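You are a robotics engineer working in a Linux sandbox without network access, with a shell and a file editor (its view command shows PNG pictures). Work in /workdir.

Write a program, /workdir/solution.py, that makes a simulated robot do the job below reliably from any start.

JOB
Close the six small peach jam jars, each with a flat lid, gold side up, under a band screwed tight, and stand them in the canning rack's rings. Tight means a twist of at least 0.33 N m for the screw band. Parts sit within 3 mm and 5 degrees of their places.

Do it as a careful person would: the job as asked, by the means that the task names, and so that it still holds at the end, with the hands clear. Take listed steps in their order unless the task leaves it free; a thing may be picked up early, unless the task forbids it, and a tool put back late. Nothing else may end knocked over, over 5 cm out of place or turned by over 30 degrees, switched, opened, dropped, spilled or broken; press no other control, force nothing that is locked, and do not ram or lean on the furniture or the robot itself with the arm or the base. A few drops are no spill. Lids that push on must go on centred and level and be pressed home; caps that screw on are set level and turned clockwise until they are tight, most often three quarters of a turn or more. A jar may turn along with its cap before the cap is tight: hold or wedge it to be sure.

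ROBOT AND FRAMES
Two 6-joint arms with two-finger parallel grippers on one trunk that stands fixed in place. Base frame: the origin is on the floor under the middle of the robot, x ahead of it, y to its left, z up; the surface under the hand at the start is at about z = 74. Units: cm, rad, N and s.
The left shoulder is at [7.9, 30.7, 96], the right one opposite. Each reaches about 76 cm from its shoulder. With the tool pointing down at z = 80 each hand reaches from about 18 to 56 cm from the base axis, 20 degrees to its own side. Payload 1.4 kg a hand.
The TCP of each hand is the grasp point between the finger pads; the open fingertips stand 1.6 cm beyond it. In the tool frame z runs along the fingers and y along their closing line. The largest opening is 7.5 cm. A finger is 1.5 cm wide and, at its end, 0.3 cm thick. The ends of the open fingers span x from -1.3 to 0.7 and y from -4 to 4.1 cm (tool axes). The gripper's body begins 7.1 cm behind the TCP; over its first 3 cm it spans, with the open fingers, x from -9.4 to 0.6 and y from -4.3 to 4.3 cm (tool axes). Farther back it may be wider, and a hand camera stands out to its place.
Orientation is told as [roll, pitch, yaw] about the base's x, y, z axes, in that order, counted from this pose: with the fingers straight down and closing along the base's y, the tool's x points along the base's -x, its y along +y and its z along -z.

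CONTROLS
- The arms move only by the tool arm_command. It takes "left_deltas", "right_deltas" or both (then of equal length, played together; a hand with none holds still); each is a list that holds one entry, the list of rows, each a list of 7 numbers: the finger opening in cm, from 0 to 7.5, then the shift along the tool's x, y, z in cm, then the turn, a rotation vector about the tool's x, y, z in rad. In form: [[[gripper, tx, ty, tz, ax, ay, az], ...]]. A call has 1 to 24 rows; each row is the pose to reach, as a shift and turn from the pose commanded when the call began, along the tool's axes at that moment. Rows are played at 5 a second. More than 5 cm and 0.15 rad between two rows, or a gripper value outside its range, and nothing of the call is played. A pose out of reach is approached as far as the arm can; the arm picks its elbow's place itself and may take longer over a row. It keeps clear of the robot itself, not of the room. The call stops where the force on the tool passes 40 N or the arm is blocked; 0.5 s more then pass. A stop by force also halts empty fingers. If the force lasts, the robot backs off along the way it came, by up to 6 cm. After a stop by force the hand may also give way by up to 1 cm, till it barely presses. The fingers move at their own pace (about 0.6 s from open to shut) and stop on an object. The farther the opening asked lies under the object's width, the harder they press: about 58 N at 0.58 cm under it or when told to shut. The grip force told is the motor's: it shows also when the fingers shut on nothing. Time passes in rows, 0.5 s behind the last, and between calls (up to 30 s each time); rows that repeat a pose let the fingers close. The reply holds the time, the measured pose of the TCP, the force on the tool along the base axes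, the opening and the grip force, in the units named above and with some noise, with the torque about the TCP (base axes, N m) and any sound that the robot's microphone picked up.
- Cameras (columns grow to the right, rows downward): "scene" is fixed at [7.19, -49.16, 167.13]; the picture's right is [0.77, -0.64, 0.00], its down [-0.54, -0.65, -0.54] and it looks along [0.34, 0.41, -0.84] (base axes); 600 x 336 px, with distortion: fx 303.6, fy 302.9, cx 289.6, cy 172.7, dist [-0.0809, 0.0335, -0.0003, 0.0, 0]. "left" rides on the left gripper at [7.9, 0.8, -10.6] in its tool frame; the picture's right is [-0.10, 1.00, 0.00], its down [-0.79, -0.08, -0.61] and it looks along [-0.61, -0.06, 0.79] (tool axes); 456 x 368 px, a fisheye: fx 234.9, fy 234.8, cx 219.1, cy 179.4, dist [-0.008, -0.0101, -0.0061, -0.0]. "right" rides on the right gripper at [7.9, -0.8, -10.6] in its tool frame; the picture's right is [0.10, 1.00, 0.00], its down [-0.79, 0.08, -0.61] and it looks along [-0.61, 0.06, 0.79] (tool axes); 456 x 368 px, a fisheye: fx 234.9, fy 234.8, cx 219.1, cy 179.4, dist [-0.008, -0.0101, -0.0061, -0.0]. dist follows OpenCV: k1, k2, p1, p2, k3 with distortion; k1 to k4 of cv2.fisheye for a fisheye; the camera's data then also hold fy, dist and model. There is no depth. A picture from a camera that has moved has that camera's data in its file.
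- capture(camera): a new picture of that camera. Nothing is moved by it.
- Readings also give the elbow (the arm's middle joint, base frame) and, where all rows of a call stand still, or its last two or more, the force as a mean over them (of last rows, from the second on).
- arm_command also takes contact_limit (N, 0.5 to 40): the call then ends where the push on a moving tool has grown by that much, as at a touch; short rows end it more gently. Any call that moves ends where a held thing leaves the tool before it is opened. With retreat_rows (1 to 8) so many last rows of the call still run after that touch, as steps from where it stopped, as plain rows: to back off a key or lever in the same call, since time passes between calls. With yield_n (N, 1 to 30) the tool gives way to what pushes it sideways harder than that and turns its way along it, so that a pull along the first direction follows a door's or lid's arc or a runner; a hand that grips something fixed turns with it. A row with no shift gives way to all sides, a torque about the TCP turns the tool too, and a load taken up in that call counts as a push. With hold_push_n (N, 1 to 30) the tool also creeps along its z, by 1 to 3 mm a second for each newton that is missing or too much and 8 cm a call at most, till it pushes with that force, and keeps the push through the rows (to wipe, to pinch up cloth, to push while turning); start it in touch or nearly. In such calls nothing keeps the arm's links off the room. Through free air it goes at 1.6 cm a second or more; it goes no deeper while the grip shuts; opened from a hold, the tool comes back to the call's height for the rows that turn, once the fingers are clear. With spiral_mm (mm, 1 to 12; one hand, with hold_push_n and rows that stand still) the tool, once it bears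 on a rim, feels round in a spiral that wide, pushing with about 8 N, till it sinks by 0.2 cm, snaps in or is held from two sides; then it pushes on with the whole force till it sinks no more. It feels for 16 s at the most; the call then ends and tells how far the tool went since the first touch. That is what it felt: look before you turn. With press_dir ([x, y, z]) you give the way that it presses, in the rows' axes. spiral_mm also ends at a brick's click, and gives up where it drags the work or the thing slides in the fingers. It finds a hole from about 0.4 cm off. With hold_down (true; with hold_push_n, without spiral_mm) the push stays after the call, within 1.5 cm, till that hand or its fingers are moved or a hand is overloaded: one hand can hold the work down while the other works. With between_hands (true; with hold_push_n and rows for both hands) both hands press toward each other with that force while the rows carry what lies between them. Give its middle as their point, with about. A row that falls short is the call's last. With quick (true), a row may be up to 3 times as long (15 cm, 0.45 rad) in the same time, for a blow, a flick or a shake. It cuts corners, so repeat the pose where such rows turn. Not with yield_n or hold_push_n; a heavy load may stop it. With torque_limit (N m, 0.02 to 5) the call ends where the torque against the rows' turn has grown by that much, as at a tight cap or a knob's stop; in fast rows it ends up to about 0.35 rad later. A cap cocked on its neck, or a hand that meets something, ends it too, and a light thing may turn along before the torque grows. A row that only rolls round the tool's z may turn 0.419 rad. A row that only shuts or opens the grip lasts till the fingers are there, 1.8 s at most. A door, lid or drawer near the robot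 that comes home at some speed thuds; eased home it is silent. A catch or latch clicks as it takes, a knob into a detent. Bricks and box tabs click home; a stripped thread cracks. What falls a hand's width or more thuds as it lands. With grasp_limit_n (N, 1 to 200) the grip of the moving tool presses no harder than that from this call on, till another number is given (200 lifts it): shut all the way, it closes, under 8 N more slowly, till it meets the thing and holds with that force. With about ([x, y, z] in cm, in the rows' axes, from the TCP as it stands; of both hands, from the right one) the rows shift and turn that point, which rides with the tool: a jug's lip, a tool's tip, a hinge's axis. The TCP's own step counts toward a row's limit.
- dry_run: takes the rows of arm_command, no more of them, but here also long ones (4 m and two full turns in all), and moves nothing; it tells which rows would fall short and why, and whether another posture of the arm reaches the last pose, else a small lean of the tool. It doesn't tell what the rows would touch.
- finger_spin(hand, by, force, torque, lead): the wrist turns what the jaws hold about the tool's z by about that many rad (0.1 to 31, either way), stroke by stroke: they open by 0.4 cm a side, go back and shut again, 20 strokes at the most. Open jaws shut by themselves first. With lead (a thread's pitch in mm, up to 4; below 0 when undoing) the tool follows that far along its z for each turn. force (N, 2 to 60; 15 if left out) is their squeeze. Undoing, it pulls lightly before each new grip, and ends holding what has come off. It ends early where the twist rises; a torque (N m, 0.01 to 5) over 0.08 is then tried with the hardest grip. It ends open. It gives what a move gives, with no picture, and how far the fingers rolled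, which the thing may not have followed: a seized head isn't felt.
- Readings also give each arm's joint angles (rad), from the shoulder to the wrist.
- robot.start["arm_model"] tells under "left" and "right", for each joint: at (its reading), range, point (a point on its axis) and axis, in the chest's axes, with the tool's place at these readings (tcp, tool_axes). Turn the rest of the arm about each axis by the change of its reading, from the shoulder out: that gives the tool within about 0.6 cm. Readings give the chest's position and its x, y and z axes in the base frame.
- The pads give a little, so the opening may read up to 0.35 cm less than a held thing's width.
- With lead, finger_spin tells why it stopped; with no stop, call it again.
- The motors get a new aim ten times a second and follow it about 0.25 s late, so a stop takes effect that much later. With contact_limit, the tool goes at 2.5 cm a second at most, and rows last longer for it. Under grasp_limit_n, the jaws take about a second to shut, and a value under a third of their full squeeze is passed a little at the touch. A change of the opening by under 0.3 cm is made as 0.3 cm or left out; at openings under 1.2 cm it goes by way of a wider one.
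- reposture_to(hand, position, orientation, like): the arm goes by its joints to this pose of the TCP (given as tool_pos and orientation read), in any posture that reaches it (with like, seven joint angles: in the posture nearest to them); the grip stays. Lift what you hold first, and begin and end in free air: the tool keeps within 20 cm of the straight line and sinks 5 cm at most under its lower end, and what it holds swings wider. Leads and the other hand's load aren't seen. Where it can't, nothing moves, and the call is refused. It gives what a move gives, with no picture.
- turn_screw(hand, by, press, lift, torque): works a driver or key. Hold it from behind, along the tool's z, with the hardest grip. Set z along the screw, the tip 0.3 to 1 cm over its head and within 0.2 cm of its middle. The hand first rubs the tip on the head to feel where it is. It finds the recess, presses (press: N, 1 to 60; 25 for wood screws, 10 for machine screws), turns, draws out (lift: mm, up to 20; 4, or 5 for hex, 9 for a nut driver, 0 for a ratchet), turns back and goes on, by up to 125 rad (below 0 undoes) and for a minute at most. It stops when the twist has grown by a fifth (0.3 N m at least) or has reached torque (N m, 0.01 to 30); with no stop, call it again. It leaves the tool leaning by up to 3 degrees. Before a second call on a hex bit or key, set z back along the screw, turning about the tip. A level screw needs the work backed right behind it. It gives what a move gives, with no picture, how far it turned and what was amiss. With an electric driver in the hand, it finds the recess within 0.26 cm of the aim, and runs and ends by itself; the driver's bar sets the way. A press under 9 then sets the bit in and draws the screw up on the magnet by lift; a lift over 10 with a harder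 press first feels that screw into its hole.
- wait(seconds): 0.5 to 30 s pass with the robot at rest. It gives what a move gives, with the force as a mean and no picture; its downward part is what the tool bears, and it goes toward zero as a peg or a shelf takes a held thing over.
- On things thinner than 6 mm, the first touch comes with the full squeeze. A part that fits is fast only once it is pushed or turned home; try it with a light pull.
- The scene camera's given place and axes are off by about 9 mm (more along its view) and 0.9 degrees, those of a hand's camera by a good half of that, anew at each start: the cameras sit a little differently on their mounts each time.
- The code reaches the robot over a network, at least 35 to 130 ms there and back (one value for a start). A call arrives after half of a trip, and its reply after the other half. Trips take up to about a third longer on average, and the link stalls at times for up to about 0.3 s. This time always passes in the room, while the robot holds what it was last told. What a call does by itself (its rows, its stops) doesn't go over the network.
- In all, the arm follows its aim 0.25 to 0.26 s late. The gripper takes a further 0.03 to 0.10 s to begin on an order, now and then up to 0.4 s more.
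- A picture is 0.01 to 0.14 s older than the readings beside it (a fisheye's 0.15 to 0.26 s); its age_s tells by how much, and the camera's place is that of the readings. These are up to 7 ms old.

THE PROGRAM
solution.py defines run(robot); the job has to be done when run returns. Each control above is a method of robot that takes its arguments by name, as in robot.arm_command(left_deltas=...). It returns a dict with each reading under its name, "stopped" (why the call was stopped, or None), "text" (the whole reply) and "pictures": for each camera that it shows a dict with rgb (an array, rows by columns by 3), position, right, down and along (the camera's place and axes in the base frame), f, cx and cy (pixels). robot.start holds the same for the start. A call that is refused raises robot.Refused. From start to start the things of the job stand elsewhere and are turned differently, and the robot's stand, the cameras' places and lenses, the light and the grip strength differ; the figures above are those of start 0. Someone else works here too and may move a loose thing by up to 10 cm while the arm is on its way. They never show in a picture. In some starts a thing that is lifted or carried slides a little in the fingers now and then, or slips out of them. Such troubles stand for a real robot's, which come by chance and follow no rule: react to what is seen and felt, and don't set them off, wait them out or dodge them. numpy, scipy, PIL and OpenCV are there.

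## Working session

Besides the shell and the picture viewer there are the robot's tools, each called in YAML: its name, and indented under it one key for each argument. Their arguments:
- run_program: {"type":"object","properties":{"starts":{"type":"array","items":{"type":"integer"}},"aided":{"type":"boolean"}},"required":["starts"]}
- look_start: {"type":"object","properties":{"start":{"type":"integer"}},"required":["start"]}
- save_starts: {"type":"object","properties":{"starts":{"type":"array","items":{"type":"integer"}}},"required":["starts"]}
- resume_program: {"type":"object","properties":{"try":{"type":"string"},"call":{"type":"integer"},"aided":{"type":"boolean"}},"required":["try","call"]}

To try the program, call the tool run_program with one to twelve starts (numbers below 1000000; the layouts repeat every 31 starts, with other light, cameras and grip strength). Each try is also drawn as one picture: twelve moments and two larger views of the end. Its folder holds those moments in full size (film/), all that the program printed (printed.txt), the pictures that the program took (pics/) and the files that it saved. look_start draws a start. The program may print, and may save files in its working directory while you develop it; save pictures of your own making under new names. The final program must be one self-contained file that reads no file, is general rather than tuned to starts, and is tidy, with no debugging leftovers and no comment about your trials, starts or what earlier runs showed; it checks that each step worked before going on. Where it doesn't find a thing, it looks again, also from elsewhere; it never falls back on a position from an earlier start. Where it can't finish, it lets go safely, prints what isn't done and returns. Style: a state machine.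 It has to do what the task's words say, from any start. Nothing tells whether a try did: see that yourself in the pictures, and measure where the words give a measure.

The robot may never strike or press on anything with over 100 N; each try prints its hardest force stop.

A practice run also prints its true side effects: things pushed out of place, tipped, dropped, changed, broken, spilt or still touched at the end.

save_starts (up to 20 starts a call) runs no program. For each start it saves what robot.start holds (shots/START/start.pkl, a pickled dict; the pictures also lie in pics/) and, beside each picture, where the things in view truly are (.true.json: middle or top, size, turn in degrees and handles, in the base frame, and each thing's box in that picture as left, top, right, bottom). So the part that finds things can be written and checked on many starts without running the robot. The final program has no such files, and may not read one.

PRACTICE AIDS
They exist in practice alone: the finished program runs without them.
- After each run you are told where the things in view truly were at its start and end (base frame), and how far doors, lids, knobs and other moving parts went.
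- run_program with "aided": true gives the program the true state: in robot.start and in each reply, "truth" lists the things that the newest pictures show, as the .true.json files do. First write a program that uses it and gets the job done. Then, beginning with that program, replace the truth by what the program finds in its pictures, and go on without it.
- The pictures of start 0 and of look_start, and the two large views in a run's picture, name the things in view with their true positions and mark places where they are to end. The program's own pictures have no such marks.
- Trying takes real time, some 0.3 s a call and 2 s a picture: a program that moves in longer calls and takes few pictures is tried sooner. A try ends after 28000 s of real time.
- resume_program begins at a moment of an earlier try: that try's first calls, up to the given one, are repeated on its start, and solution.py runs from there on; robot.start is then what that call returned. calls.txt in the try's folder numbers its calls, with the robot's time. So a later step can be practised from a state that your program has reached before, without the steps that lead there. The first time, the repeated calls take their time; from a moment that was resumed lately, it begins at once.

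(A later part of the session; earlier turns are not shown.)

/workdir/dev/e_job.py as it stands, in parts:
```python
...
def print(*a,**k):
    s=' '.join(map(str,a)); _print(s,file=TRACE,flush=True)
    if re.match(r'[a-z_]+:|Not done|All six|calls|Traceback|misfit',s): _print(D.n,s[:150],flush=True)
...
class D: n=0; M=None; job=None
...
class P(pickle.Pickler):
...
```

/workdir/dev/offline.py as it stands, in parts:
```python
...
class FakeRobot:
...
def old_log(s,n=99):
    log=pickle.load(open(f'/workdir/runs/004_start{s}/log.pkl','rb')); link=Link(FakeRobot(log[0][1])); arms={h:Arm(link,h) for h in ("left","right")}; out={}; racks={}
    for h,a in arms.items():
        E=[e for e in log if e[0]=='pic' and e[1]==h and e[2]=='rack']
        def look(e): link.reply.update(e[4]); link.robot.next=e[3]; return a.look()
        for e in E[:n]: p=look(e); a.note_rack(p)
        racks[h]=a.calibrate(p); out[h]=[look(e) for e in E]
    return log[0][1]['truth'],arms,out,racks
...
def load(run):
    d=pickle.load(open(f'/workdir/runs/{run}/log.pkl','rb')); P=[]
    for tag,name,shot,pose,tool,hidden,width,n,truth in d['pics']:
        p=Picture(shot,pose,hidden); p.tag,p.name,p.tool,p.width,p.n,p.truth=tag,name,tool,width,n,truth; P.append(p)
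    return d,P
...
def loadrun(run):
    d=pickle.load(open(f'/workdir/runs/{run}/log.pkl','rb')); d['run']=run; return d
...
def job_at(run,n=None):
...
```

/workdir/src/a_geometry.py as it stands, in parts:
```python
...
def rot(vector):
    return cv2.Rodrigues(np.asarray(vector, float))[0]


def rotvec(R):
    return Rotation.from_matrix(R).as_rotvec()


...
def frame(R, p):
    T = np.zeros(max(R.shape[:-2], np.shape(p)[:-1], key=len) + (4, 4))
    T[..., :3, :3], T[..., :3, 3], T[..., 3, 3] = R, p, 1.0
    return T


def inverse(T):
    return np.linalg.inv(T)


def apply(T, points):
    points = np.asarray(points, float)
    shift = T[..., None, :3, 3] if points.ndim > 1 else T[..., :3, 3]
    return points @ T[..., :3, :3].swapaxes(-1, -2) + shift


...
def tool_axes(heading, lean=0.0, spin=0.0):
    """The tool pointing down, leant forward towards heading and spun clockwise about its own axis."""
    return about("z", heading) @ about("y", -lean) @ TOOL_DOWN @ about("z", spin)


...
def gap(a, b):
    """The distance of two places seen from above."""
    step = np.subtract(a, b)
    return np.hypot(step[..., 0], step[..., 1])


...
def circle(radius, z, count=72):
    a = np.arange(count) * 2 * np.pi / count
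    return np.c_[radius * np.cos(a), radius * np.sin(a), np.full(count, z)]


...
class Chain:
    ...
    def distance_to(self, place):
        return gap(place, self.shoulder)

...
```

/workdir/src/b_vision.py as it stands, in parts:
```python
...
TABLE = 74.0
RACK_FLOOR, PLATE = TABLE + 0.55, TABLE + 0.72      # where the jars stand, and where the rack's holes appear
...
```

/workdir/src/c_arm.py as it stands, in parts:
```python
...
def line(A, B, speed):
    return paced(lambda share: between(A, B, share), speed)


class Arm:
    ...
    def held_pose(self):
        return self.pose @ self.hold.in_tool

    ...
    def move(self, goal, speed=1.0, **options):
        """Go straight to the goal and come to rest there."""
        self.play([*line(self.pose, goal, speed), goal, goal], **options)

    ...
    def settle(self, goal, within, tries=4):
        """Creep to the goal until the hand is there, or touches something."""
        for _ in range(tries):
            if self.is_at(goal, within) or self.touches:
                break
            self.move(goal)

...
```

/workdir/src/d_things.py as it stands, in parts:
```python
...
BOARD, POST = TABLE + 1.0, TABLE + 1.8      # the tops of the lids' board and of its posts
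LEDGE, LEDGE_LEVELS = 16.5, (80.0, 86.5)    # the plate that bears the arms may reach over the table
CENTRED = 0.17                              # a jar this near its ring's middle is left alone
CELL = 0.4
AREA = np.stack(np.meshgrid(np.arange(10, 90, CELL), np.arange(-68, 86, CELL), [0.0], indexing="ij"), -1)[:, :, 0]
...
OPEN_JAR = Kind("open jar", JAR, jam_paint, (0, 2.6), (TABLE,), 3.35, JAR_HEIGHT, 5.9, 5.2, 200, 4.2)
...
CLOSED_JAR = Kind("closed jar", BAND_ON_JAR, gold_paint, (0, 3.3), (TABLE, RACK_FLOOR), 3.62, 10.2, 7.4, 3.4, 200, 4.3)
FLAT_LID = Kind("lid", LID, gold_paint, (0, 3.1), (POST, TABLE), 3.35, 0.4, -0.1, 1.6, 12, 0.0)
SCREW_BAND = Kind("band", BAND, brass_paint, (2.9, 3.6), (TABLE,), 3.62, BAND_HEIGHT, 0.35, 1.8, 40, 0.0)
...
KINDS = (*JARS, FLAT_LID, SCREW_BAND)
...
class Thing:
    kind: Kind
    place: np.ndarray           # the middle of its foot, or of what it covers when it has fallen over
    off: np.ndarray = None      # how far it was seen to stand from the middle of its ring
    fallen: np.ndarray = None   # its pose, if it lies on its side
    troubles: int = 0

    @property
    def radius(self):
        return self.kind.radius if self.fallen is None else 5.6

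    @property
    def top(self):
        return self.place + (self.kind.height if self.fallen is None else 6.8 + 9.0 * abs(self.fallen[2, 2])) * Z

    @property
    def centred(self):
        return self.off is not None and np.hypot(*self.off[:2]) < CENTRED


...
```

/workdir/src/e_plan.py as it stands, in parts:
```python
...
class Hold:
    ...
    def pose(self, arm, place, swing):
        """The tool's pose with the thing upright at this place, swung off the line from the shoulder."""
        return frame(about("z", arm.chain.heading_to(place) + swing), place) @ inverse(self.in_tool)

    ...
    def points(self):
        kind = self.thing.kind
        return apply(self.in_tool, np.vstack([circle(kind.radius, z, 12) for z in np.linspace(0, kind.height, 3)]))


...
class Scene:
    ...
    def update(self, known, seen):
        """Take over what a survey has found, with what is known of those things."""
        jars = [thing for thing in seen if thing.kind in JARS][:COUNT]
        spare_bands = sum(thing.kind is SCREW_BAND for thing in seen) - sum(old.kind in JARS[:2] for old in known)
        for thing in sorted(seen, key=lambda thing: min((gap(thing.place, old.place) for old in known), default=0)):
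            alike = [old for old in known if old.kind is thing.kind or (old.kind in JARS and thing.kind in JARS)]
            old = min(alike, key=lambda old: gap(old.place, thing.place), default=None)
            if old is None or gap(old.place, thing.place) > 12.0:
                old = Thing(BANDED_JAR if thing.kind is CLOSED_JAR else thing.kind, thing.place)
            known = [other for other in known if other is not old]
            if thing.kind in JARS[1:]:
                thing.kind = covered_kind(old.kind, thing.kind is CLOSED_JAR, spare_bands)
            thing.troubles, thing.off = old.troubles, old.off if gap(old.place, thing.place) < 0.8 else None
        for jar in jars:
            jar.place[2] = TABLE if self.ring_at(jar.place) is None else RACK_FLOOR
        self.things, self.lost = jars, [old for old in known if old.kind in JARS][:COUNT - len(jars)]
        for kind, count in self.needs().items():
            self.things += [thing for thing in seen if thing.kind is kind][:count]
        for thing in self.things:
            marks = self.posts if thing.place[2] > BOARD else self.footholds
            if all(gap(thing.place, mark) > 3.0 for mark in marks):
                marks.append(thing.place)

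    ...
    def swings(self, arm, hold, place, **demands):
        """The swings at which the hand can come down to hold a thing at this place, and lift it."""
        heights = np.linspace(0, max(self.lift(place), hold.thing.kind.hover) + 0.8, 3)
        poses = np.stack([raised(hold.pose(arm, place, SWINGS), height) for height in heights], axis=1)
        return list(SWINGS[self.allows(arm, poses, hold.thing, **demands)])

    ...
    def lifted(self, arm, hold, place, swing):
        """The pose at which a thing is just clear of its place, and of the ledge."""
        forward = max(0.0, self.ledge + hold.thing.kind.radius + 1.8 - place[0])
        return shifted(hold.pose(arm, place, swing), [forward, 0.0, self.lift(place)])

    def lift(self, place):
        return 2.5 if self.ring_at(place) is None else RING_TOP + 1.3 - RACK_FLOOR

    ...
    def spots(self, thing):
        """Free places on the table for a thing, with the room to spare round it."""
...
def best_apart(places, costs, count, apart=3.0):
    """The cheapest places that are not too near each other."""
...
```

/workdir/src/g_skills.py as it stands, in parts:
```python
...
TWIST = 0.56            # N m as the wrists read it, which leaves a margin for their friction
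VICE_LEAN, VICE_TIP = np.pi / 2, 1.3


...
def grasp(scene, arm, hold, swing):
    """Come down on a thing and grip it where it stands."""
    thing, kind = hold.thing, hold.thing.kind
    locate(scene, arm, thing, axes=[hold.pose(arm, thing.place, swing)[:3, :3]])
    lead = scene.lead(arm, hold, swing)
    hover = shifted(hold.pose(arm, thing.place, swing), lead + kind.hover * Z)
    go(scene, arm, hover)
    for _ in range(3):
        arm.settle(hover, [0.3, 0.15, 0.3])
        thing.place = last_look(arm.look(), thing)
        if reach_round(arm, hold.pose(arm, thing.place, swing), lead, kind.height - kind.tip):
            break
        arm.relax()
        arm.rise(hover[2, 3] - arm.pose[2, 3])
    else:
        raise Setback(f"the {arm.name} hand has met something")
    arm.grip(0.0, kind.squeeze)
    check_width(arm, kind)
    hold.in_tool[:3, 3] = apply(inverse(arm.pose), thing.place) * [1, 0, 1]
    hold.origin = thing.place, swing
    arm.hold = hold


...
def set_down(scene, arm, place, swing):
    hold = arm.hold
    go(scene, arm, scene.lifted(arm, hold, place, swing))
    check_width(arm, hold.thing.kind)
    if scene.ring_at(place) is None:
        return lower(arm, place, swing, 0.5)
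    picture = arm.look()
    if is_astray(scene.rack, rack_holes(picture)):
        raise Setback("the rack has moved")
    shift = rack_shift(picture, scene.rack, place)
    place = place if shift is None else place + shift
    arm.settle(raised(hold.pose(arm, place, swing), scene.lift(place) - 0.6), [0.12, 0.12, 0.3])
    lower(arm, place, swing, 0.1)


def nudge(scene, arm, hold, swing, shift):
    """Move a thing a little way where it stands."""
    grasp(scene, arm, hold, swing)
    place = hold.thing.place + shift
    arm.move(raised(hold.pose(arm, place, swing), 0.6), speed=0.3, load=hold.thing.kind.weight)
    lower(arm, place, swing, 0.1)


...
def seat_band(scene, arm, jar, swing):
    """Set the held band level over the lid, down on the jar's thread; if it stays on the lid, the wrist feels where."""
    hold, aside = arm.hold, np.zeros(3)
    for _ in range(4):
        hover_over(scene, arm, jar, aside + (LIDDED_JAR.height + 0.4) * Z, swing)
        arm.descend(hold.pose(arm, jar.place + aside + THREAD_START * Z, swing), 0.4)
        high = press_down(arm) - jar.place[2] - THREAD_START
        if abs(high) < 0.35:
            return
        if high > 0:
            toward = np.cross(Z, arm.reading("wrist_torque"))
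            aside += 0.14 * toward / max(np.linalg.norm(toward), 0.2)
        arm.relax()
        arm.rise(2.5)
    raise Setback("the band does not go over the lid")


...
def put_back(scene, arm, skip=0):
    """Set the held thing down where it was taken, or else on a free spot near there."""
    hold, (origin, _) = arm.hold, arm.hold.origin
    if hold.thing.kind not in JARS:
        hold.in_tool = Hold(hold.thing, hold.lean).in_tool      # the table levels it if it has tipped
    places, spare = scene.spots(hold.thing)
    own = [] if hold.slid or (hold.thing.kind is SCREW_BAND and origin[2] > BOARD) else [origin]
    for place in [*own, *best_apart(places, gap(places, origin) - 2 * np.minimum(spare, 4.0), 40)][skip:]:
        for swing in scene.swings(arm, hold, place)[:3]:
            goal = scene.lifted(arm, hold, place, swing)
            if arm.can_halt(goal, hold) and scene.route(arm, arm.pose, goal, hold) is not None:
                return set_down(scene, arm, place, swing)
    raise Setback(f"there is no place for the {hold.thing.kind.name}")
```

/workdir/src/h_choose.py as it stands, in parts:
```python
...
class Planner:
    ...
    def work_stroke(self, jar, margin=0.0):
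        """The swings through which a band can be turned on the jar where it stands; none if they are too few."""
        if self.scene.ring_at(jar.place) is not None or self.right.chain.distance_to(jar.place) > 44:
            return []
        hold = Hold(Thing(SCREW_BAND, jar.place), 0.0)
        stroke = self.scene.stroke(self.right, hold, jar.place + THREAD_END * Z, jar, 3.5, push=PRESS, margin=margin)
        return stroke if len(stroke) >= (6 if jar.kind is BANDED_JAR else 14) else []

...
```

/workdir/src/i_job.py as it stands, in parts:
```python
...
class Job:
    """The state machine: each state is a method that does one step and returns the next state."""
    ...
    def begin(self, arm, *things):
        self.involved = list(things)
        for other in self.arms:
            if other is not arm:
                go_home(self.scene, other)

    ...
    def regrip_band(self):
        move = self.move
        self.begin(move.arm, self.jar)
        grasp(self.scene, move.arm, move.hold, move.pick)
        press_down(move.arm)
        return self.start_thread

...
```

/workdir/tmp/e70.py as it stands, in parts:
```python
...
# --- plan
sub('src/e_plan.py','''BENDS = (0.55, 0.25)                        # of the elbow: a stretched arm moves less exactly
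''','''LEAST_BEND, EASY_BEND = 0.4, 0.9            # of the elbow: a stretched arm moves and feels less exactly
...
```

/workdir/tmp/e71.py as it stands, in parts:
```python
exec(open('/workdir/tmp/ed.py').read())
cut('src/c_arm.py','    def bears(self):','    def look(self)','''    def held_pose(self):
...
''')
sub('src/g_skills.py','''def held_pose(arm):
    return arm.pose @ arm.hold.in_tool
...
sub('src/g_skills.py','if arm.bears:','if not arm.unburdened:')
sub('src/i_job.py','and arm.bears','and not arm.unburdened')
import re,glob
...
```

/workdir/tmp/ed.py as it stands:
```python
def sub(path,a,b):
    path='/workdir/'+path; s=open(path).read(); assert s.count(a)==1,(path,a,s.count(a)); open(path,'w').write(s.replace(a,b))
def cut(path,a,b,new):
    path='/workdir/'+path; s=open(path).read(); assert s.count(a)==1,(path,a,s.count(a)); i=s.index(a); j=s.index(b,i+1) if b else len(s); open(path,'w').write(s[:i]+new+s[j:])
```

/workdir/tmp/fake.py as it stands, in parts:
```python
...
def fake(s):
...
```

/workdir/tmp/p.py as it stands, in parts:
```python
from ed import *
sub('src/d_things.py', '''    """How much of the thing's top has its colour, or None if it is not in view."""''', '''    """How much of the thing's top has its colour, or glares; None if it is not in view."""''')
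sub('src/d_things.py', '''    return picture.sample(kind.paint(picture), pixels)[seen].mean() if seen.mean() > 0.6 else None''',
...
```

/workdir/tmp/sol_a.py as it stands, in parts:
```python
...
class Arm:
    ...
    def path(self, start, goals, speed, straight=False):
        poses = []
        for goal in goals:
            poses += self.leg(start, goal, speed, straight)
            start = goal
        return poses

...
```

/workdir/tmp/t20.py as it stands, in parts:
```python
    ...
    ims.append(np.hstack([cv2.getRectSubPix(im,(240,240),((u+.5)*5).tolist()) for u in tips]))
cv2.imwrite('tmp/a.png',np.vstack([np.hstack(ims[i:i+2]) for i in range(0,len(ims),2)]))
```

```bash
cd /workdir && python3 - <<'EOF'
exec(open('tmp/ed.py').read())
sub('src/g_skills.py','if abs(high) < 0.35:','if -0.6 < high < 0.35:')
sub('src/g_skills.py','''    hold.in_tool[:3, 3] = apply(inverse(arm.pose), thing.place) * [1, 0, 1]
''','''    hold.in_tool[:3, 3] = apply(inverse(arm.pose), thing.place)
    hold.in_tool[1, 3] = JAWS_MIDDLE
''')
sub('src/g_skills.py','''VICE_LEAN, VICE_TIP = np.pi / 2, 1.3
''','''VICE_LEAN, VICE_TIP = np.pi / 2, 1.3     # of the level hand that holds a jar by its body
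JAWS_MIDDLE = 0.06      # the fingers meet this far along the tool's y
SHORTFALL = 0.15        # a carried jar's foot hangs this much nearer to the arm
''')
sub('src/g_skills.py','''    place = place if shift is None else place + shift
    arm.settle(''','''    place = place + SHORTFALL * np.cross(arm.pose[:3, 1], Z) + (0.0 if shift is None else shift)
    arm.settle(''')
sub('src/d_things.py','''CENTRED = 0.17                              # a jar this near its ring's middle is left alone
''','')
sub('src/d_things.py','''    troubles: int = 0

''','''    nudges: int = 0             # how often it has been moved in its ring
    troubles: int = 0

''')
sub('src/d_things.py','''        return self.off is not None and np.hypot(*self.off[:2]) < CENTRED''','''        """Whether it is near enough to its ring's middle to be left alone."""
        return self.off is not None and np.hypot(*self.off[:2]) < min(0.14 + 0.02 * self.nudges, 0.24)''')
sub('src/i_job.py','''        self.begin(move.arm, self.jar)
        nudge(''','''        self.begin(move.arm, self.jar)
        self.jar.nudges += 1
        nudge(''')
sub('src/e_plan.py','''            thing.troubles, thing.off = old.troubles, old.off if gap(old.place, thing.place) < 0.8 else None
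''','''            thing.troubles, thing.nudges = old.troubles, old.nudges
            thing.off = old.off if gap(old.place, thing.place) < 0.8 else None
''')
sub('src/e_plan.py','for z in np.linspace(0, kind.height, 3)]))','for z in np.linspace(-self.slid, kind.height, 3)]))')
sub('src/e_plan.py','[forward, 0.0, self.lift(place)])','[forward, 0.0, self.lift(place) + hold.slid])')
EOF
python3 -c "
exec(open('/workdir/dev/offline.py').read())
R=tool_axes(0.3,0.4); print(np.cross(R[:,1],Z), R[:,2])
"; grep -n "slid" src/*.py; sed -n 135,222p src/d_things.py
```

```text
[ 0.96  0.3  -0.  ] [ 0.37  0.12 -0.92]
src/e_plan.py:56:        self.slid = 0.0                 # how much lower it may hang
src/e_plan.py:65:        return apply(self.in_tool, np.vstack([circle(kind.radius, z, 12) for z in np.linspace(-self.slid, kind.height, 3)]))
src/e_plan.py:227:        return shifted(hold.pose(arm, place, swing), [forward, 0.0, self.lift(place) + hold.slid])
src/f_survey.py:35:    """Follow a way. Before a jar is raised over anything, make sure that it has not slid down on to the table."""
src/f_survey.py:43:            raise Setback("the jar has slid down in the fingers")
src/g_skills.py:40:    """Measure how a held lid or band sits in the fingers, in which it may have slid or tipped."""
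src/g_skills.py:45:        starts = (raised(turned(expected, rot(tip * picture.tool[:3, 1])), slide)
src/g_skills.py:46:                  for slide, tip in product((0.0, -0.3, -0.6), (0.0, -0.1, 0.1, -0.2, 0.2)))
src/g_skills.py:47:        slid = max((fit_shape(picture, shape, start, 12.0, 0.2, 0.05) for start in starts), key=lambda fit: fit.support)
src/g_skills.py:48:        fit = slid if slid.support > fit.support + 0.12 else fit
src/g_skills.py:101:        raise Setback("the jar has slid down in the fingers")
src/g_skills.py:136:        if early > hold.slid + 1.2:
src/g_skills.py:137:            hold.slid = early
src/g_skills.py:139:            raise Setback(f"something is in the way of the {kind.name}, or it has slid in the fingers")
src/g_skills.py:380:    own = [] if hold.slid or (hold.thing.kind is SCREW_BAND and origin[2] > BOARD) else [origin]
    """The pose of a jar on its side, with its middle over this place; its top may rest on something."""
    R = about("z", heading) @ about("y", np.pi / 2 - slope)
    return frame(R, [*(place - 4.9 * R[:, 2])[:2], TABLE + 3.1 * np.cos(slope)])


def fit_fallen(picture, jar, pose):
    """How well the jar, on its side at about this pose, fits the picture, and its exact pose.

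    Its band tells which end is the top; so does the place that it fell from."""
    shape = CLOSED_ON_SIDE if jar.kind in JARS[2:] else OPEN_ON_SIDE
    fit = fit_shape(picture, shape, pose, reach=12.0, tilt=np.array([0.2, 0.08]))
    top, foot = (picture.sample(gold_paint(picture), picture.project(apply(fit.pose, circle(3.5, z, 24)[8:17])))
                 for z in (9.4, 1.0))
    away = (apply(fit.pose, 4.9 * Z) - (jar.place if jar.fallen is None else jar.fallen[:3, 3])) @ fit.pose[:3, 2]
    ends = 0.3 * np.mean(top - foot) if shape is CLOSED_ON_SIDE else 0.4 * min(np.sign(away), 0.0)
    return fit.support * min(1.0, 2 * fit.seen) + ends, fit.pose


def lay_down(jar, pose):
    jar.fallen, jar.place, jar.off = pose, np.r_[apply(pose, 4.9 * Z)[:2], TABLE], None
    jar.kind = OPEN_JAR if jar.kind is LIDDED_JAR else jar.kind


def stands_near(pictures, kind, place):
    fits = (fit_shape(picture, kind.shape, upright(place), reach=14.0, height=0.4) for picture in pictures)
    return any(fit.support > 0.7 and fit.seen > 0.6 for fit in fits)


def find_fallen(pictures, jar, others):
    """The pose at which a missing jar lies on its side, or None: the pictures agree on jam where no jar stands."""
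    points, votes, views = AREA + (TABLE + 3.4) * Z, 0.0, 0.3
    for picture in pictures:
        pixels = picture.project(points)
        seen = picture.sees(pixels) & (gap(points, picture.pose[:3, 3]) < 1.5 * (picture.pose[2, 3] - TABLE))
        votes, views = votes + seen * picture.sample(jam_paint(picture), pixels), views + seen
    blobs = gaussian_filter(votes / views, 2.0 / CELL) - gaussian_filter(votes / views, 5.0 / CELL)
    peaks = AREA[(blobs > 0.15) & (blobs >= cv2.dilate(blobs, np.ones((9, 9), np.uint8)))] + TABLE * Z
    for place in peaks[np.argsort(gap(peaks, jar.place))]:
        if any(gap(place, other.place) < 6.0 for other in others):
            continue
        shown = [picture for picture in pictures if picture.sees(picture.project(place + circle(5.0, 3.4, 8))).all()]
        shown = sorted(shown, key=lambda picture: gap(picture.pose[:3, 3], place))[:3]
        guesses = [fit_fallen(picture, jar, lying(place, heading, slope))
                   for picture, heading, slope in product(shown, np.arange(0, 6.2, 0.3), (0.05, 0.5))]
        trials = [[fit_fallen(picture, jar, pose) for picture in shown]
                  for _, pose in sorted(guesses, key=lambda fit: -fit[0])[:8]]
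        fits = max(trials, key=lambda fits: sum(merit for merit, _ in fits), default=[(0.0, None)])
        merit, pose = max(fits, key=lambda fit: fit[0])
        if merit > 0.6 and not stands_near(shown, jar.kind, place):
            return pose
    return None


def rack_holes(picture):
    found = find_holes(picture)
    return np.empty((0, 3)) if found is None else picture.on_plane(found[0], PLATE)


def hole_errors(rack, places):
    """How far each place lies from the nearest hole of a rack at this pose."""
    cells = apply(inverse(rack), places)[:, :2] / HOLE_PITCH + (HOLE_COUNT - 1) / 2
    return (cells - np.clip(np.round(cells), 0, HOLE_COUNT - 1)) * HOLE_PITCH @ rack[:3, :2].T


def is_astray(rack, holes):
    return len(holes) > 0 and np.mean(np.linalg.norm(hole_errors(rack, holes), axis=1) > 0.7) > 0.15


def rack_shift(picture, rack, near):
    """How far the holes round a place appear from where they belong, or None if too few of them show."""
    places = dark_spots(picture)[1]
    errors = hole_errors(rack, places[np.linalg.norm(places - near, axis=1) < 13.0])
    errors = errors[np.linalg.norm(errors, axis=1) < 0.7]
    if len(errors) < 5:
        return None
    agreeing = errors[np.linalg.norm(errors - np.median(errors, axis=0), axis=1) < 0.2]
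    return agreeing.mean(axis=0) if len(agreeing) >= max(5, 0.6 * len(errors)) else None


def find_rack(views):
    """The rack's pose from the holes seen in several views, or None."""
    holes = max(views, key=len)
    distances, nearest = cKDTree(holes).query(holes, 3)
    steps = (holes[nearest[:, 1:]] - holes[:, None])[distances[:, 1:] < 1.2 * HOLE_PITCH]
    R = rot([0, 0, np.angle(np.exp(4j * np.arctan2(steps[:, 1], steps[:, 0])).mean()) / 4])
    phase = np.angle(np.exp(2j * np.pi * (holes @ R)[:, :2] / HOLE_PITCH).mean(axis=0))
    grid = frame(R, R @ [*phase * HOLE_PITCH / (2 * np.pi), PLATE])
    rack = rack_in_grid(apply(inverse(grid), np.vstack(views)))
```

```bash
cd /workdir && python3 - <<'EOF'
exec(open('tmp/ed.py').read())
cut('src/g_skills.py','''    places, spare = scene.spots(hold.thing)
    own = []''','''        for swing in scene.swings(arm, hold, place)[:3]:''','''    places, spare = scene.spots(hold.thing)
    own = [] if hold.slid or (hold.thing.kind is SCREW_BAND and origin[2] > BOARD) else [origin]
    ways = np.abs(gap(places, arm.held_pose[:3, 3]) - 9.0) if hold.slid else gap(places, origin)
    for place in [*own, *best_apart(places, ways - 2 * np.minimum(spare, 4.0), 40)][skip:]:
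''')
EOF
tail -18 src/g_skills.py; cat > tmp/collect.py <<'EOF'
exec(open('dev/offline.py').read())
import os
out={}
for run in sorted(os.listdir('runs'),reverse=True):
    if not os.path.exists(f'runs/{run}/log.pkl') or run<'027' or 'start' not in run: continue
    s=int(run.split('start')[1])
    if s%31 in out: continue
    try:
        d=loadrun(run); ks=sorted(d['chk']); k=[k for k in ks if d['chk'][k][0] not in('calibrate','survey','recover')][0]
        if k>130: continue
        J=job_at(run,k)
    except Exception as e: continue
    S=J.scene
    if len(S.things)==18 and d['M'] is not None: out[s%31]=dict(run=run,rack=S.rack,ledge=S.ledge,M=d['M'],things=[(KINDS.index(t.kind),t.place) for t in S.things],start=s)
pickle.dump(out,open('tmp/all_layouts.pkl','wb'))
for s in sorted(out):
    L=out[s]; Mi=inverse(L['M']); r=apply(Mi,L['rack'][:3,3]); P={k:np.array([apply(Mi,p) for kk,p in L['things'] if kk==k]) for k in (0,4,5)}
    al=np.vstack([P[0],P[5]]); D=gap(al[:,None],al[None])+99*np.eye(12); loc=np.abs(apply(inverse(Mi@L['rack']),al))[:,:2]
    print(s,'rack',r[:2].round(),'%4.0f'%np.degrees(rotvec(L['rack'][:3,:3])[2]),'board',(P[4].mean(0)-r)[:2].round(),'jars',(P[0]-r)[:,:2].min(0).round(),(P[0]-r)[:,:2].max(0).round(),'bands',(P[5]-r)[:,:2].min(0).round(),(P[5]-r)[:,:2].max(0).round(),'gap %.1f'%D.min(),'rk %.1f'%np.maximum(loc[:,0]-14,loc[:,1]-9).min(),'post %.1f'%gap(al[:,None],P[4][None]).min(),'xmin %.1f'%al[:,0].min(),'shift %.1f'%(L['rack'][0,3]-r[0]))
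EOF
python3 tmp/collect.py
```

```text
def put_back(scene, arm, skip=0):
    """Set the held thing down where it was taken, or else on a free spot near there."""
    hold, (origin, _) = arm.hold, arm.hold.origin
    if hold.thing.kind not in JARS:
        hold.in_tool = Hold(hold.thing, hold.lean).in_tool      # the table levels it if it has tipped
    places, spare = scene.spots(hold.thing)
    own = [] if hold.slid or (hold.thing.kind is SCREW_BAND and origin[2] > BOARD) else [origin]
    ways = np.abs(gap(places, arm.held_pose[:3, 3]) - 9.0) if hold.slid else gap(places, origin)
    for place in [*own, *best_apart(places, ways - 2 * np.minimum(spare, 4.0), 40)][skip:]:
        for swing in scene.swings(arm, hold, place)[:3]:
            goal = scene.lifted(arm, hold, place, swing)
            if arm.can_halt(goal, hold) and scene.route(arm, arm.pose, goal, hold) is not None:
                return set_down(scene, arm, place, swing)
    raise Setback(f"there is no place for the {hold.thing.kind.name}")


0 rack [51.  4.]   92 board [ -3. -34.] jars [-15.  24.] [21. 53.] bands [-21. -44.] [ 1. 53.] gap 11.0 rk 8.5 post 11.5 xmin 30.3 shift 0.2
1 rack [55. 14.]   89 board [  3. -34.] jars [-20.   4.] [ 9. 54.] bands [-20. -38.] [-12.  52.] gap 9.8 rk 8.2 post 15.3 xmin 35.1 shift -0.1
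2 rack [45. 16.]   -6 board [  7. -35.] jars [-4. 17.] [18. 44.] bands [-15. -50.] [24. 38.] gap 9.4 rk 6.0 post 14.2 xmin 30.1 shift -0.8
3 rack [49.  9.]   89 board [  6. -34.] jars [ 3. 12.] [23. 53.] bands [-17. -47.] [-14.  51.] gap 11.1 rk 5.8 post 13.6 xmin 31.4 shift -0.1
4 rack [52. 10.]   88 board [  4. -34.] jars [-23.  23.] [20. 38.] bands [-22. -51.] [ 4. 50.] gap 11.1 rk 9.9 post 15.4 xmin 29.3 shift -1.3
5 rack [49.  9.]   91 board [ -0. -36.] jars [-18.   8.] [16. 51.] bands [-19. -46.] [ 5. 53.] gap 11.0 rk 6.1 post 13.1 xmin 29.7 shift 0.6
6 rack [42. 15.]   95 board [  5. -34.] jars [-22.  10.] [17. 52.] bands [-21. -38.] [11. 53.] gap 11.7 rk 9.3 post 14.7 xmin 20.1 shift -0.3
7 rack [38.  5.]   90 board [  3. -31.] jars [-18.  14.] [22. 44.] bands [-18. -52.] [-0. 49.] gap 10.9 rk 5.2 post 15.7 xmin 20.1 shift 0.5
8 rack [45.  3.]   -1 board [ 14. -33.] jars [ 3. 17.] [27. 54.] bands [ -9. -47.] [-5. 57.] gap 10.3 rk 8.4 post 12.0 xmin 35.8 shift -0.4
9 rack [50.  9.]   90 board [  1. -33.] jars [-17.   4.] [21. 49.] bands [-23. -41.] [-16.  41.] gap 10.8 rk 8.2 post 11.8 xmin 27.8 shift -1.7
10 rack [43.  9.]   -1 board [  4. -39.] jars [-0. 18.] [23. 44.] bands [-16. -29.] [ 5. 45.] gap 9.9 rk 6.0 post 11.7 xmin 27.3 shift -0.9
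11 rack [43. 19.]   87 board [ -0. -32.] jars [-17.  19.] [18. 45.] bands [-21. -52.] [-1. 52.] gap 10.0 rk 7.6 post 10.8 xmin 22.3 shift 1.1
12 rack [48. -1.]   92 board [  7. -35.] jars [-20.   4.] [18. 49.] bands [-19. -50.] [-10.  44.] gap 10.9 rk 6.4 post 14.7 xmin 28.1 shift -0.1
13 rack [34. 11.]   -3 board [  5. -29.] jars [-14.  16.] [20. 50.] bands [-15. -49.] [20. 55.] gap 11.1 rk 6.4 post 9.6 xmin 19.1 shift 2.0
14 rack [41. 20.]   92 board [ -4. -33.] jars [-7. 24.] [23. 51.] bands [-22. -51.] [18. 50.] gap 9.4 rk 8.9 post 11.6 xmin 19.1 shift -0.7
15 rack [50. 20.]   87 board [  4. -35.] jars [-19.  -7.] [16. 51.] bands [-22. -51.] [-13.  42.] gap 10.8 rk 7.1 post 12.3 xmin 27.9 shift 0.4
16 rack [44.  5.]   91 board [  5. -33.] jars [-2. 20.] [20. 51.] bands [-17. -44.] [-13.  50.] gap 10.9 rk 7.5 post 13.7 xmin 27.4 shift 0.1
17 rack [48. -1.]   91 board [  7. -35.] jars [-10.  23.] [19. 44.] bands [-17. -43.] [-10.  46.] gap 9.0 rk 6.6 post 11.9 xmin 31.2 shift 0.1
18 rack [40. 14.]   90 board [ -0. -36.] jars [-18.  26.] [22. 51.] bands [-20. -41.] [-17.  52.] gap 10.4 rk 8.4 post 10.4 xmin 20.0 shift 0.6
19 rack [44. -2.]   -1 board [ 17. -34.] jars [-11.  17.] [34. 49.] bands [-10. -48.] [14. 43.] gap 10.9 rk 7.6 post 19.9 xmin 32.7 shift -0.2
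```

```bash
cd /workdir && cat > tmp/synth.py <<'EOF'
# synth.py from to: random layouts through the kinematic stand-in
import sys; ARGS=sys.argv[1:]; sys.argv=sys.argv[:1]
exec(open('tmp/fake.py').read())
import os,io,contextlib
ALL=pickle.load(open('tmp/all_layouts.pkl','rb')); CACHED=[L for L in ALL.values() if os.path.exists(f"cache/{L['start']}.pkl")]
def layout(seed):
    g=np.random.default_rng(seed)
    while True:
        rx,ry=g.uniform(34,55),g.uniform(-2,20); flat=g.random()<.27; yaw=np.radians((0 if flat else 90)+g.normal(0,3))
        rack=frame(rot([0,0,yaw]),[rx,ry,PLATE]); front=max(19.3+g.uniform(0,1),rx-(g.uniform(9,16) if flat else g.uniform(17,23)))
        b=np.array([rx+(g.uniform(4,17) if flat else g.uniform(-4,7)),ry+g.uniform(-39,-30),POST]); R=rot([0,0,np.radians(g.normal(0,4))])
        posts=np.array([b+R@[x,y,0] for x in(-5,5) for y in(-10,0,10)])
        if gap(posts,[6,-30,0]).max()>63 or posts[:,0].min()<front+8: continue
        P=[]
        def ok(p):
            l=np.abs(apply(inverse(rack),p))
            return max(l[0]-14,l[1]-9)>5.8 and gap(posts,p).min()>10.5 and all(gap(p,q)>9.5 for q in P) and min(gap(p,[6,30,0]),gap(p,[6,-30,0]))<72 and not(abs(p[1]-ry)<22 and p[0]>rx+(9 if flat else 9)+(14 if flat else 7))
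        for k in range(12):
            for _ in range(300):
                if k<6: p=np.array([g.uniform(front,front+43),ry+g.uniform(3,54),TABLE])
                else: p=np.array([front+(g.uniform(0,6) if g.random()<.8 else g.uniform(0,38)),ry+g.uniform(-52,55),TABLE])
                if ok(p): P.append(p); break
        if len(P)==12: return rack,posts,np.array(P)
def job_of(seed):
    L=CACHED[seed%len(CACHED)]; c=pickle.load(open(f"cache/{L['start']}.pkl",'rb')); J=Job(FakeRobot(c['start']))
    for a in J.arms: a.chain.offsets,a.chain.base,a.mount,a.hidden=c[a.name]
    rack,posts,P=layout(seed); M=L['M']; J.scene.rack,J.scene.ledge=M@rack,L['ledge']
    J.scene.update([],[Thing(OPEN_JAR if k<6 else SCREW_BAND,apply(M,p)) for k,p in enumerate(P)]+[Thing(FLAT_LID,apply(M,p)) for p in posts])
    if os.environ.get('V'):
        print('rack',J.scene.rack[:3,3],np.degrees(rotvec(J.scene.rack[:3,:3])[2]),'ledge',J.scene.ledge); [print('  ',t.kind.name,t.place) for t in J.scene.things]
        for n in 'shift put_lid put_band stand_in_rack'.split():
            def w(fn=getattr(J,n),n=n):
                m=J.move; print(n,m.arm.name,m.hold.thing.kind.name,m.hold.thing.place[:2].round(),m.hold.lean,m.pick,'>',m.place[:2].round(),round(m.drop,2)); return fn()
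            w.__name__=n; setattr(J,n,w)
    globals()['JOB']=J
    return J,True
if __name__=='__main__':
  for seed in (range(int(ARGS[0]),int(ARGS[1])) if len(ARGS)==2 and int(ARGS[1])>int(ARGS[0])+5 else map(int,ARGS)):
    out=io.StringIO()
    try:
        with contextlib.redirect_stdout(sys.stdout if os.environ.get('V') else out): fake(seed)
    except Exception as e:
        import traceback; print(seed,'CRASH',traceback.format_exc()[-400:]); continue
    L=out.getvalue().strip().split('\n')
    if not os.environ.get('V'):
        from collections import Counter
        print(L[-1],'OK' if 'All six' in L[-2] else L[-2],dict(Counter(L[:-2])) or '',flush=True)
EOF
(OMP_NUM_THREADS=1 OPENBLAS_NUM_THREADS=1 timeout 560 python3 tmp/synth.py 0 60 > tmp/o1.txt 2>&1 &  OMP_NUM_THREADS=1 OPENBLAS_NUM_THREADS=1 timeout 560 python3 tmp/synth.py 60 120 > tmp/o2.txt 2>&1; wait); cat tmp/o1.txt tmp/o2.txt | grep -c OK; cat tmp/o1.txt tmp/o2.txt | grep -v "OK $" | cut -c1-330
```

```text
84
3 calls 44 23s Not done: 6 of the jars are not closed tight, 6 do not stand in the rack. 
8 calls 44 21s Not done: 6 of the jars are not closed tight, 6 do not stand in the rack. 
10 calls 795 9s Not done: 1 of the jars are not closed tight, 1 do not stand in the rack. 
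11 calls 44 17s Not done: 6 of the jars are not closed tight, 6 do not stand in the rack. 
24 calls 1040 16s OK {'shift: the left arm finds no free way': 1}
29 calls 44 16s Not done: 6 of the jars are not closed tight, 6 do not stand in the rack. 
35 calls 991 13s OK {'put_band: the jar with a lid is not where it was': 1}
37 calls 44 19s Not done: 6 of the jars are not closed tight, 6 do not stand in the rack. 
44 calls 44 26s Not done: 6 of the jars are not closed tight, 6 do not stand in the rack. 
48 calls 1046 9s OK {'shift: the left arm finds no free way': 1}
64 calls 44 24s Not done: 6 of the jars are not closed tight, 6 do not stand in the rack. 
65 calls 40 16s Not done: 6 of the jars are not closed tight, 6 do not stand in the rack. 
66 calls 827 10s Not done: 1 of the jars are not closed tight, 1 do not stand in the rack. 
87 calls 43 9s Not done: 6 of the jars are not closed tight, 6 do not stand in the rack. 
88 calls 44 13s Not done: 6 of the jars are not closed tight, 6 do not stand in the rack. 
95 calls 44 12s Not done: 6 of the jars are not closed tight, 6 do not stand in the rack. 
96 calls 42 21s Not done: 6 of the jars are not closed tight, 6 do not stand in the rack. 
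98 calls 819 8s Not done: 1 of the jars are not closed tight, 1 do not stand in the rack. 
105 calls 1057 32s OK {'shift: the left arm finds no free way': 1}
```

```bash
cd /workdir && cat > tmp/synmap.py <<'EOF'
import sys; A=sys.argv[1:]; __name__='x'; exec(open('tmp/synth.py').read())
def smap(J,label=''):
    S=J.scene; s=3; im=np.full((85*s,150*s,3),255,np.uint8); P=lambda p:(int((80-p[1])*s),int((88-p[0])*s))
    cv2.line(im,P([S.ledge,48]),P([S.ledge,-48]),(0,0,0),2)
    for y in(-30,30): cv2.circle(im,P([6,y]),6*s,(0,0,0),1)
    for r in (17,43): cv2.circle(im,P([6,-30]),r*s,(200,200,200),1)
    cv2.polylines(im,[np.array([P(apply(S.rack,[x,y,0])) for x,y in((-14,-9),(14,-9),(14,9),(-14,9))])],True,(90,90,90),1)
    for p in S.posts: cv2.circle(im,P(p),int(6.3*s),(200,230,250),-1)
    if S.things:
        pl,sp=S.spots(Thing(OPEN_JAR,np.zeros(3)))
        for p in pl:
            with contextlib.nullcontext():
                n=len(J.planner.work_stroke(Thing(OPEN_JAR,p))) if J.right.chain.distance_to(p)<44 else 0
            cv2.circle(im,P(p),1,(0,160,0) if n else (225,225,225),-1)
    for t in S.things: cv2.circle(im,P(t.place),int(t.kind.radius*s),{OPEN_JAR:(0,120,255),FLAT_LID:(0,200,220),SCREW_BAND:(200,0,0),CLOSED_JAR:(0,0,120)}.get(t.kind,(200,0,200)),2 if t.kind is SCREW_BAND else -1)
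    cv2.putText(im,str(label),(4,16),0,.55,(0,0,0),1); cv2.rectangle(im,(0,0),im.shape[1::-1],(0,0,0),1); return im
ims=[]
for a in A:
    if a.endswith('e'):
        with contextlib.redirect_stdout(io.StringIO()): fake(int(a[:-1]))
        J=JOB
    else: J=job_of(int(a))[0]
    ims.append(smap(J,a))
ims+=[ims[0]*0]*(-len(ims)%3)
cv2.imwrite('tmp/a.png',np.vstack([np.hstack(ims[i:i+3]) for i in range(0,len(ims),3)]))
EOF
OMP_NUM_THREADS=1 python3 tmp/synmap.py 3 8 11 29 37 44 64 65 87 10e 66e 98e
```

```text
(no output)
```

View /workdir/tmp/a.png

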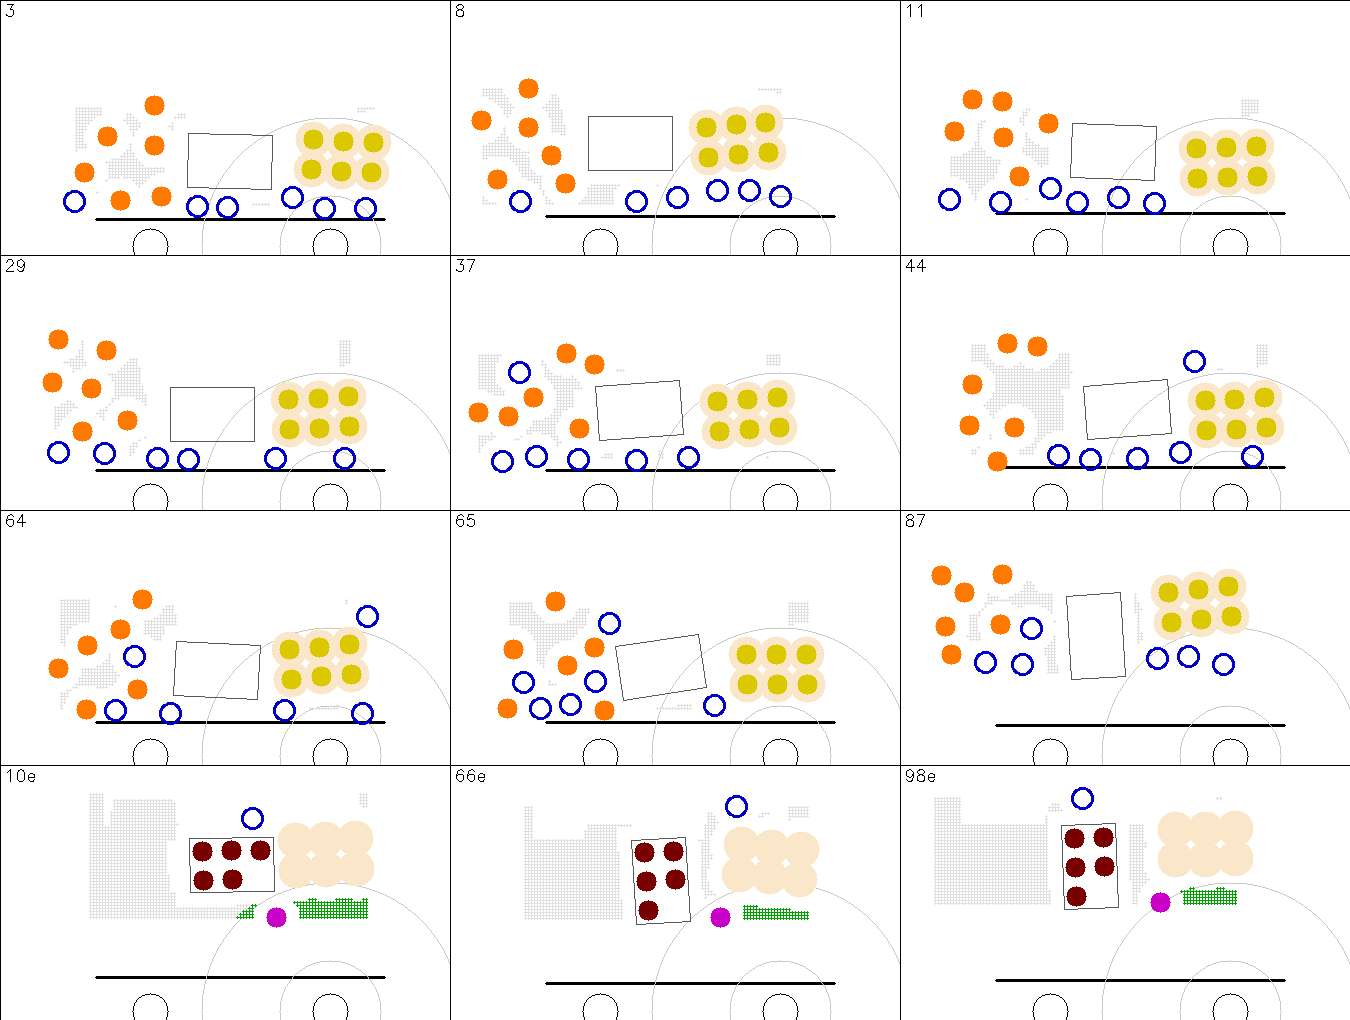

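```bash
cd /workdir && cat > tmp/t23.py <<'EOF'
import sys; __name__='x'; sys.argv=sys.argv[:1]; exec(open('tmp/synth.py').read())
B=[];Jr=[]
for s,L in sorted(ALL.items()):
    Mi=inverse(L['M']); r=apply(Mi,L['rack'][:3,3])
    for k,p in L['things']:
        p=apply(Mi,p); d=min(gap(p,[6,30,0]),gap(p,[6,-30,0]))
        if k==5: B.append((d,s,*p[:2],*(p-r)[:2]))
        if k==0: Jr.append((d,s,*p[:2],*(p-r)[:2]))
        if k==4 and d>60: print('lid',s,d.round(1),end='; ')
print(); print(np.array(sorted(B)[::-1][:14]).round(1)); print(np.array(sorted(Jr)[::-1][:8]).round(1))
s=3; im=np.full((85*s*2,150*s*2,3),255,np.uint8); P=lambda x,y:(int((75-y)*s*2),int((45-x)*s*2))
for b in B: cv2.circle(im,P(*b[4:6]),5,(200,0,0),2)
for b in Jr: cv2.circle(im,P(*b[4:6]),5,(0,120,255),-1)
cv2.rectangle(im,P(14,9),P(-14,-9),(0,0,0),1); cv2.imwrite('tmp/a.png',im)
EOF
python3 tmp/t23.py
```

```text
lid 1 60.7; lid 8 61.9; lid 19 60.1; lid 19 62.2; 
[[ 62.5   2.   68.4 -34.4  23.7 -50. ]
 [ 57.2  14.   59.   -8.5  18.4 -28.3]
 [ 57.1   5.   53.7  61.4   5.1  52.7]
 [ 53.9  19.   58.   16.   13.9  18.1]
 [ 52.7   4.   56.5  45.    4.   35.1]
 [ 49.4  13.   53.6 -16.7  19.8 -27.9]
 [ 49.3   6.   52.8  45.6  10.8  30.8]
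 [ 49.3  11.   33.4  70.9 -10.   51.6]
 [ 48.6   1.   39.   65.7 -16.3  51.8]
 [ 47.8  10.   48.2  -7.7   4.8 -16.7]
 [ 47.4   0.   52.2  40.8   0.9  37.1]
 [ 44.9   8.   39.9  59.4  -4.9  56.5]
 [ 43.1  14.   22.3  70.  -18.3  50.2]
 [ 42.6  13.   27.7  66.6  -6.1  55.4]]
[[71.9 19.  77.6 36.3 33.5 38.4]
 [71.2 15.  66.2 68.1 16.4 48.2]
 [71.1  9.  71.5 57.6 21.1 48.5]
 [68.2  3.  71.4 49.4 22.6 40.7]
 [67.9  4.  72.4 44.1 19.9 34.2]
 [67.6  8.  72.1 44.3 27.3 41.4]
 [67.5  1.  64.  64.5  8.7 50.6]
 [67.   0.  72.1 40.4 20.8 36.7]]
```

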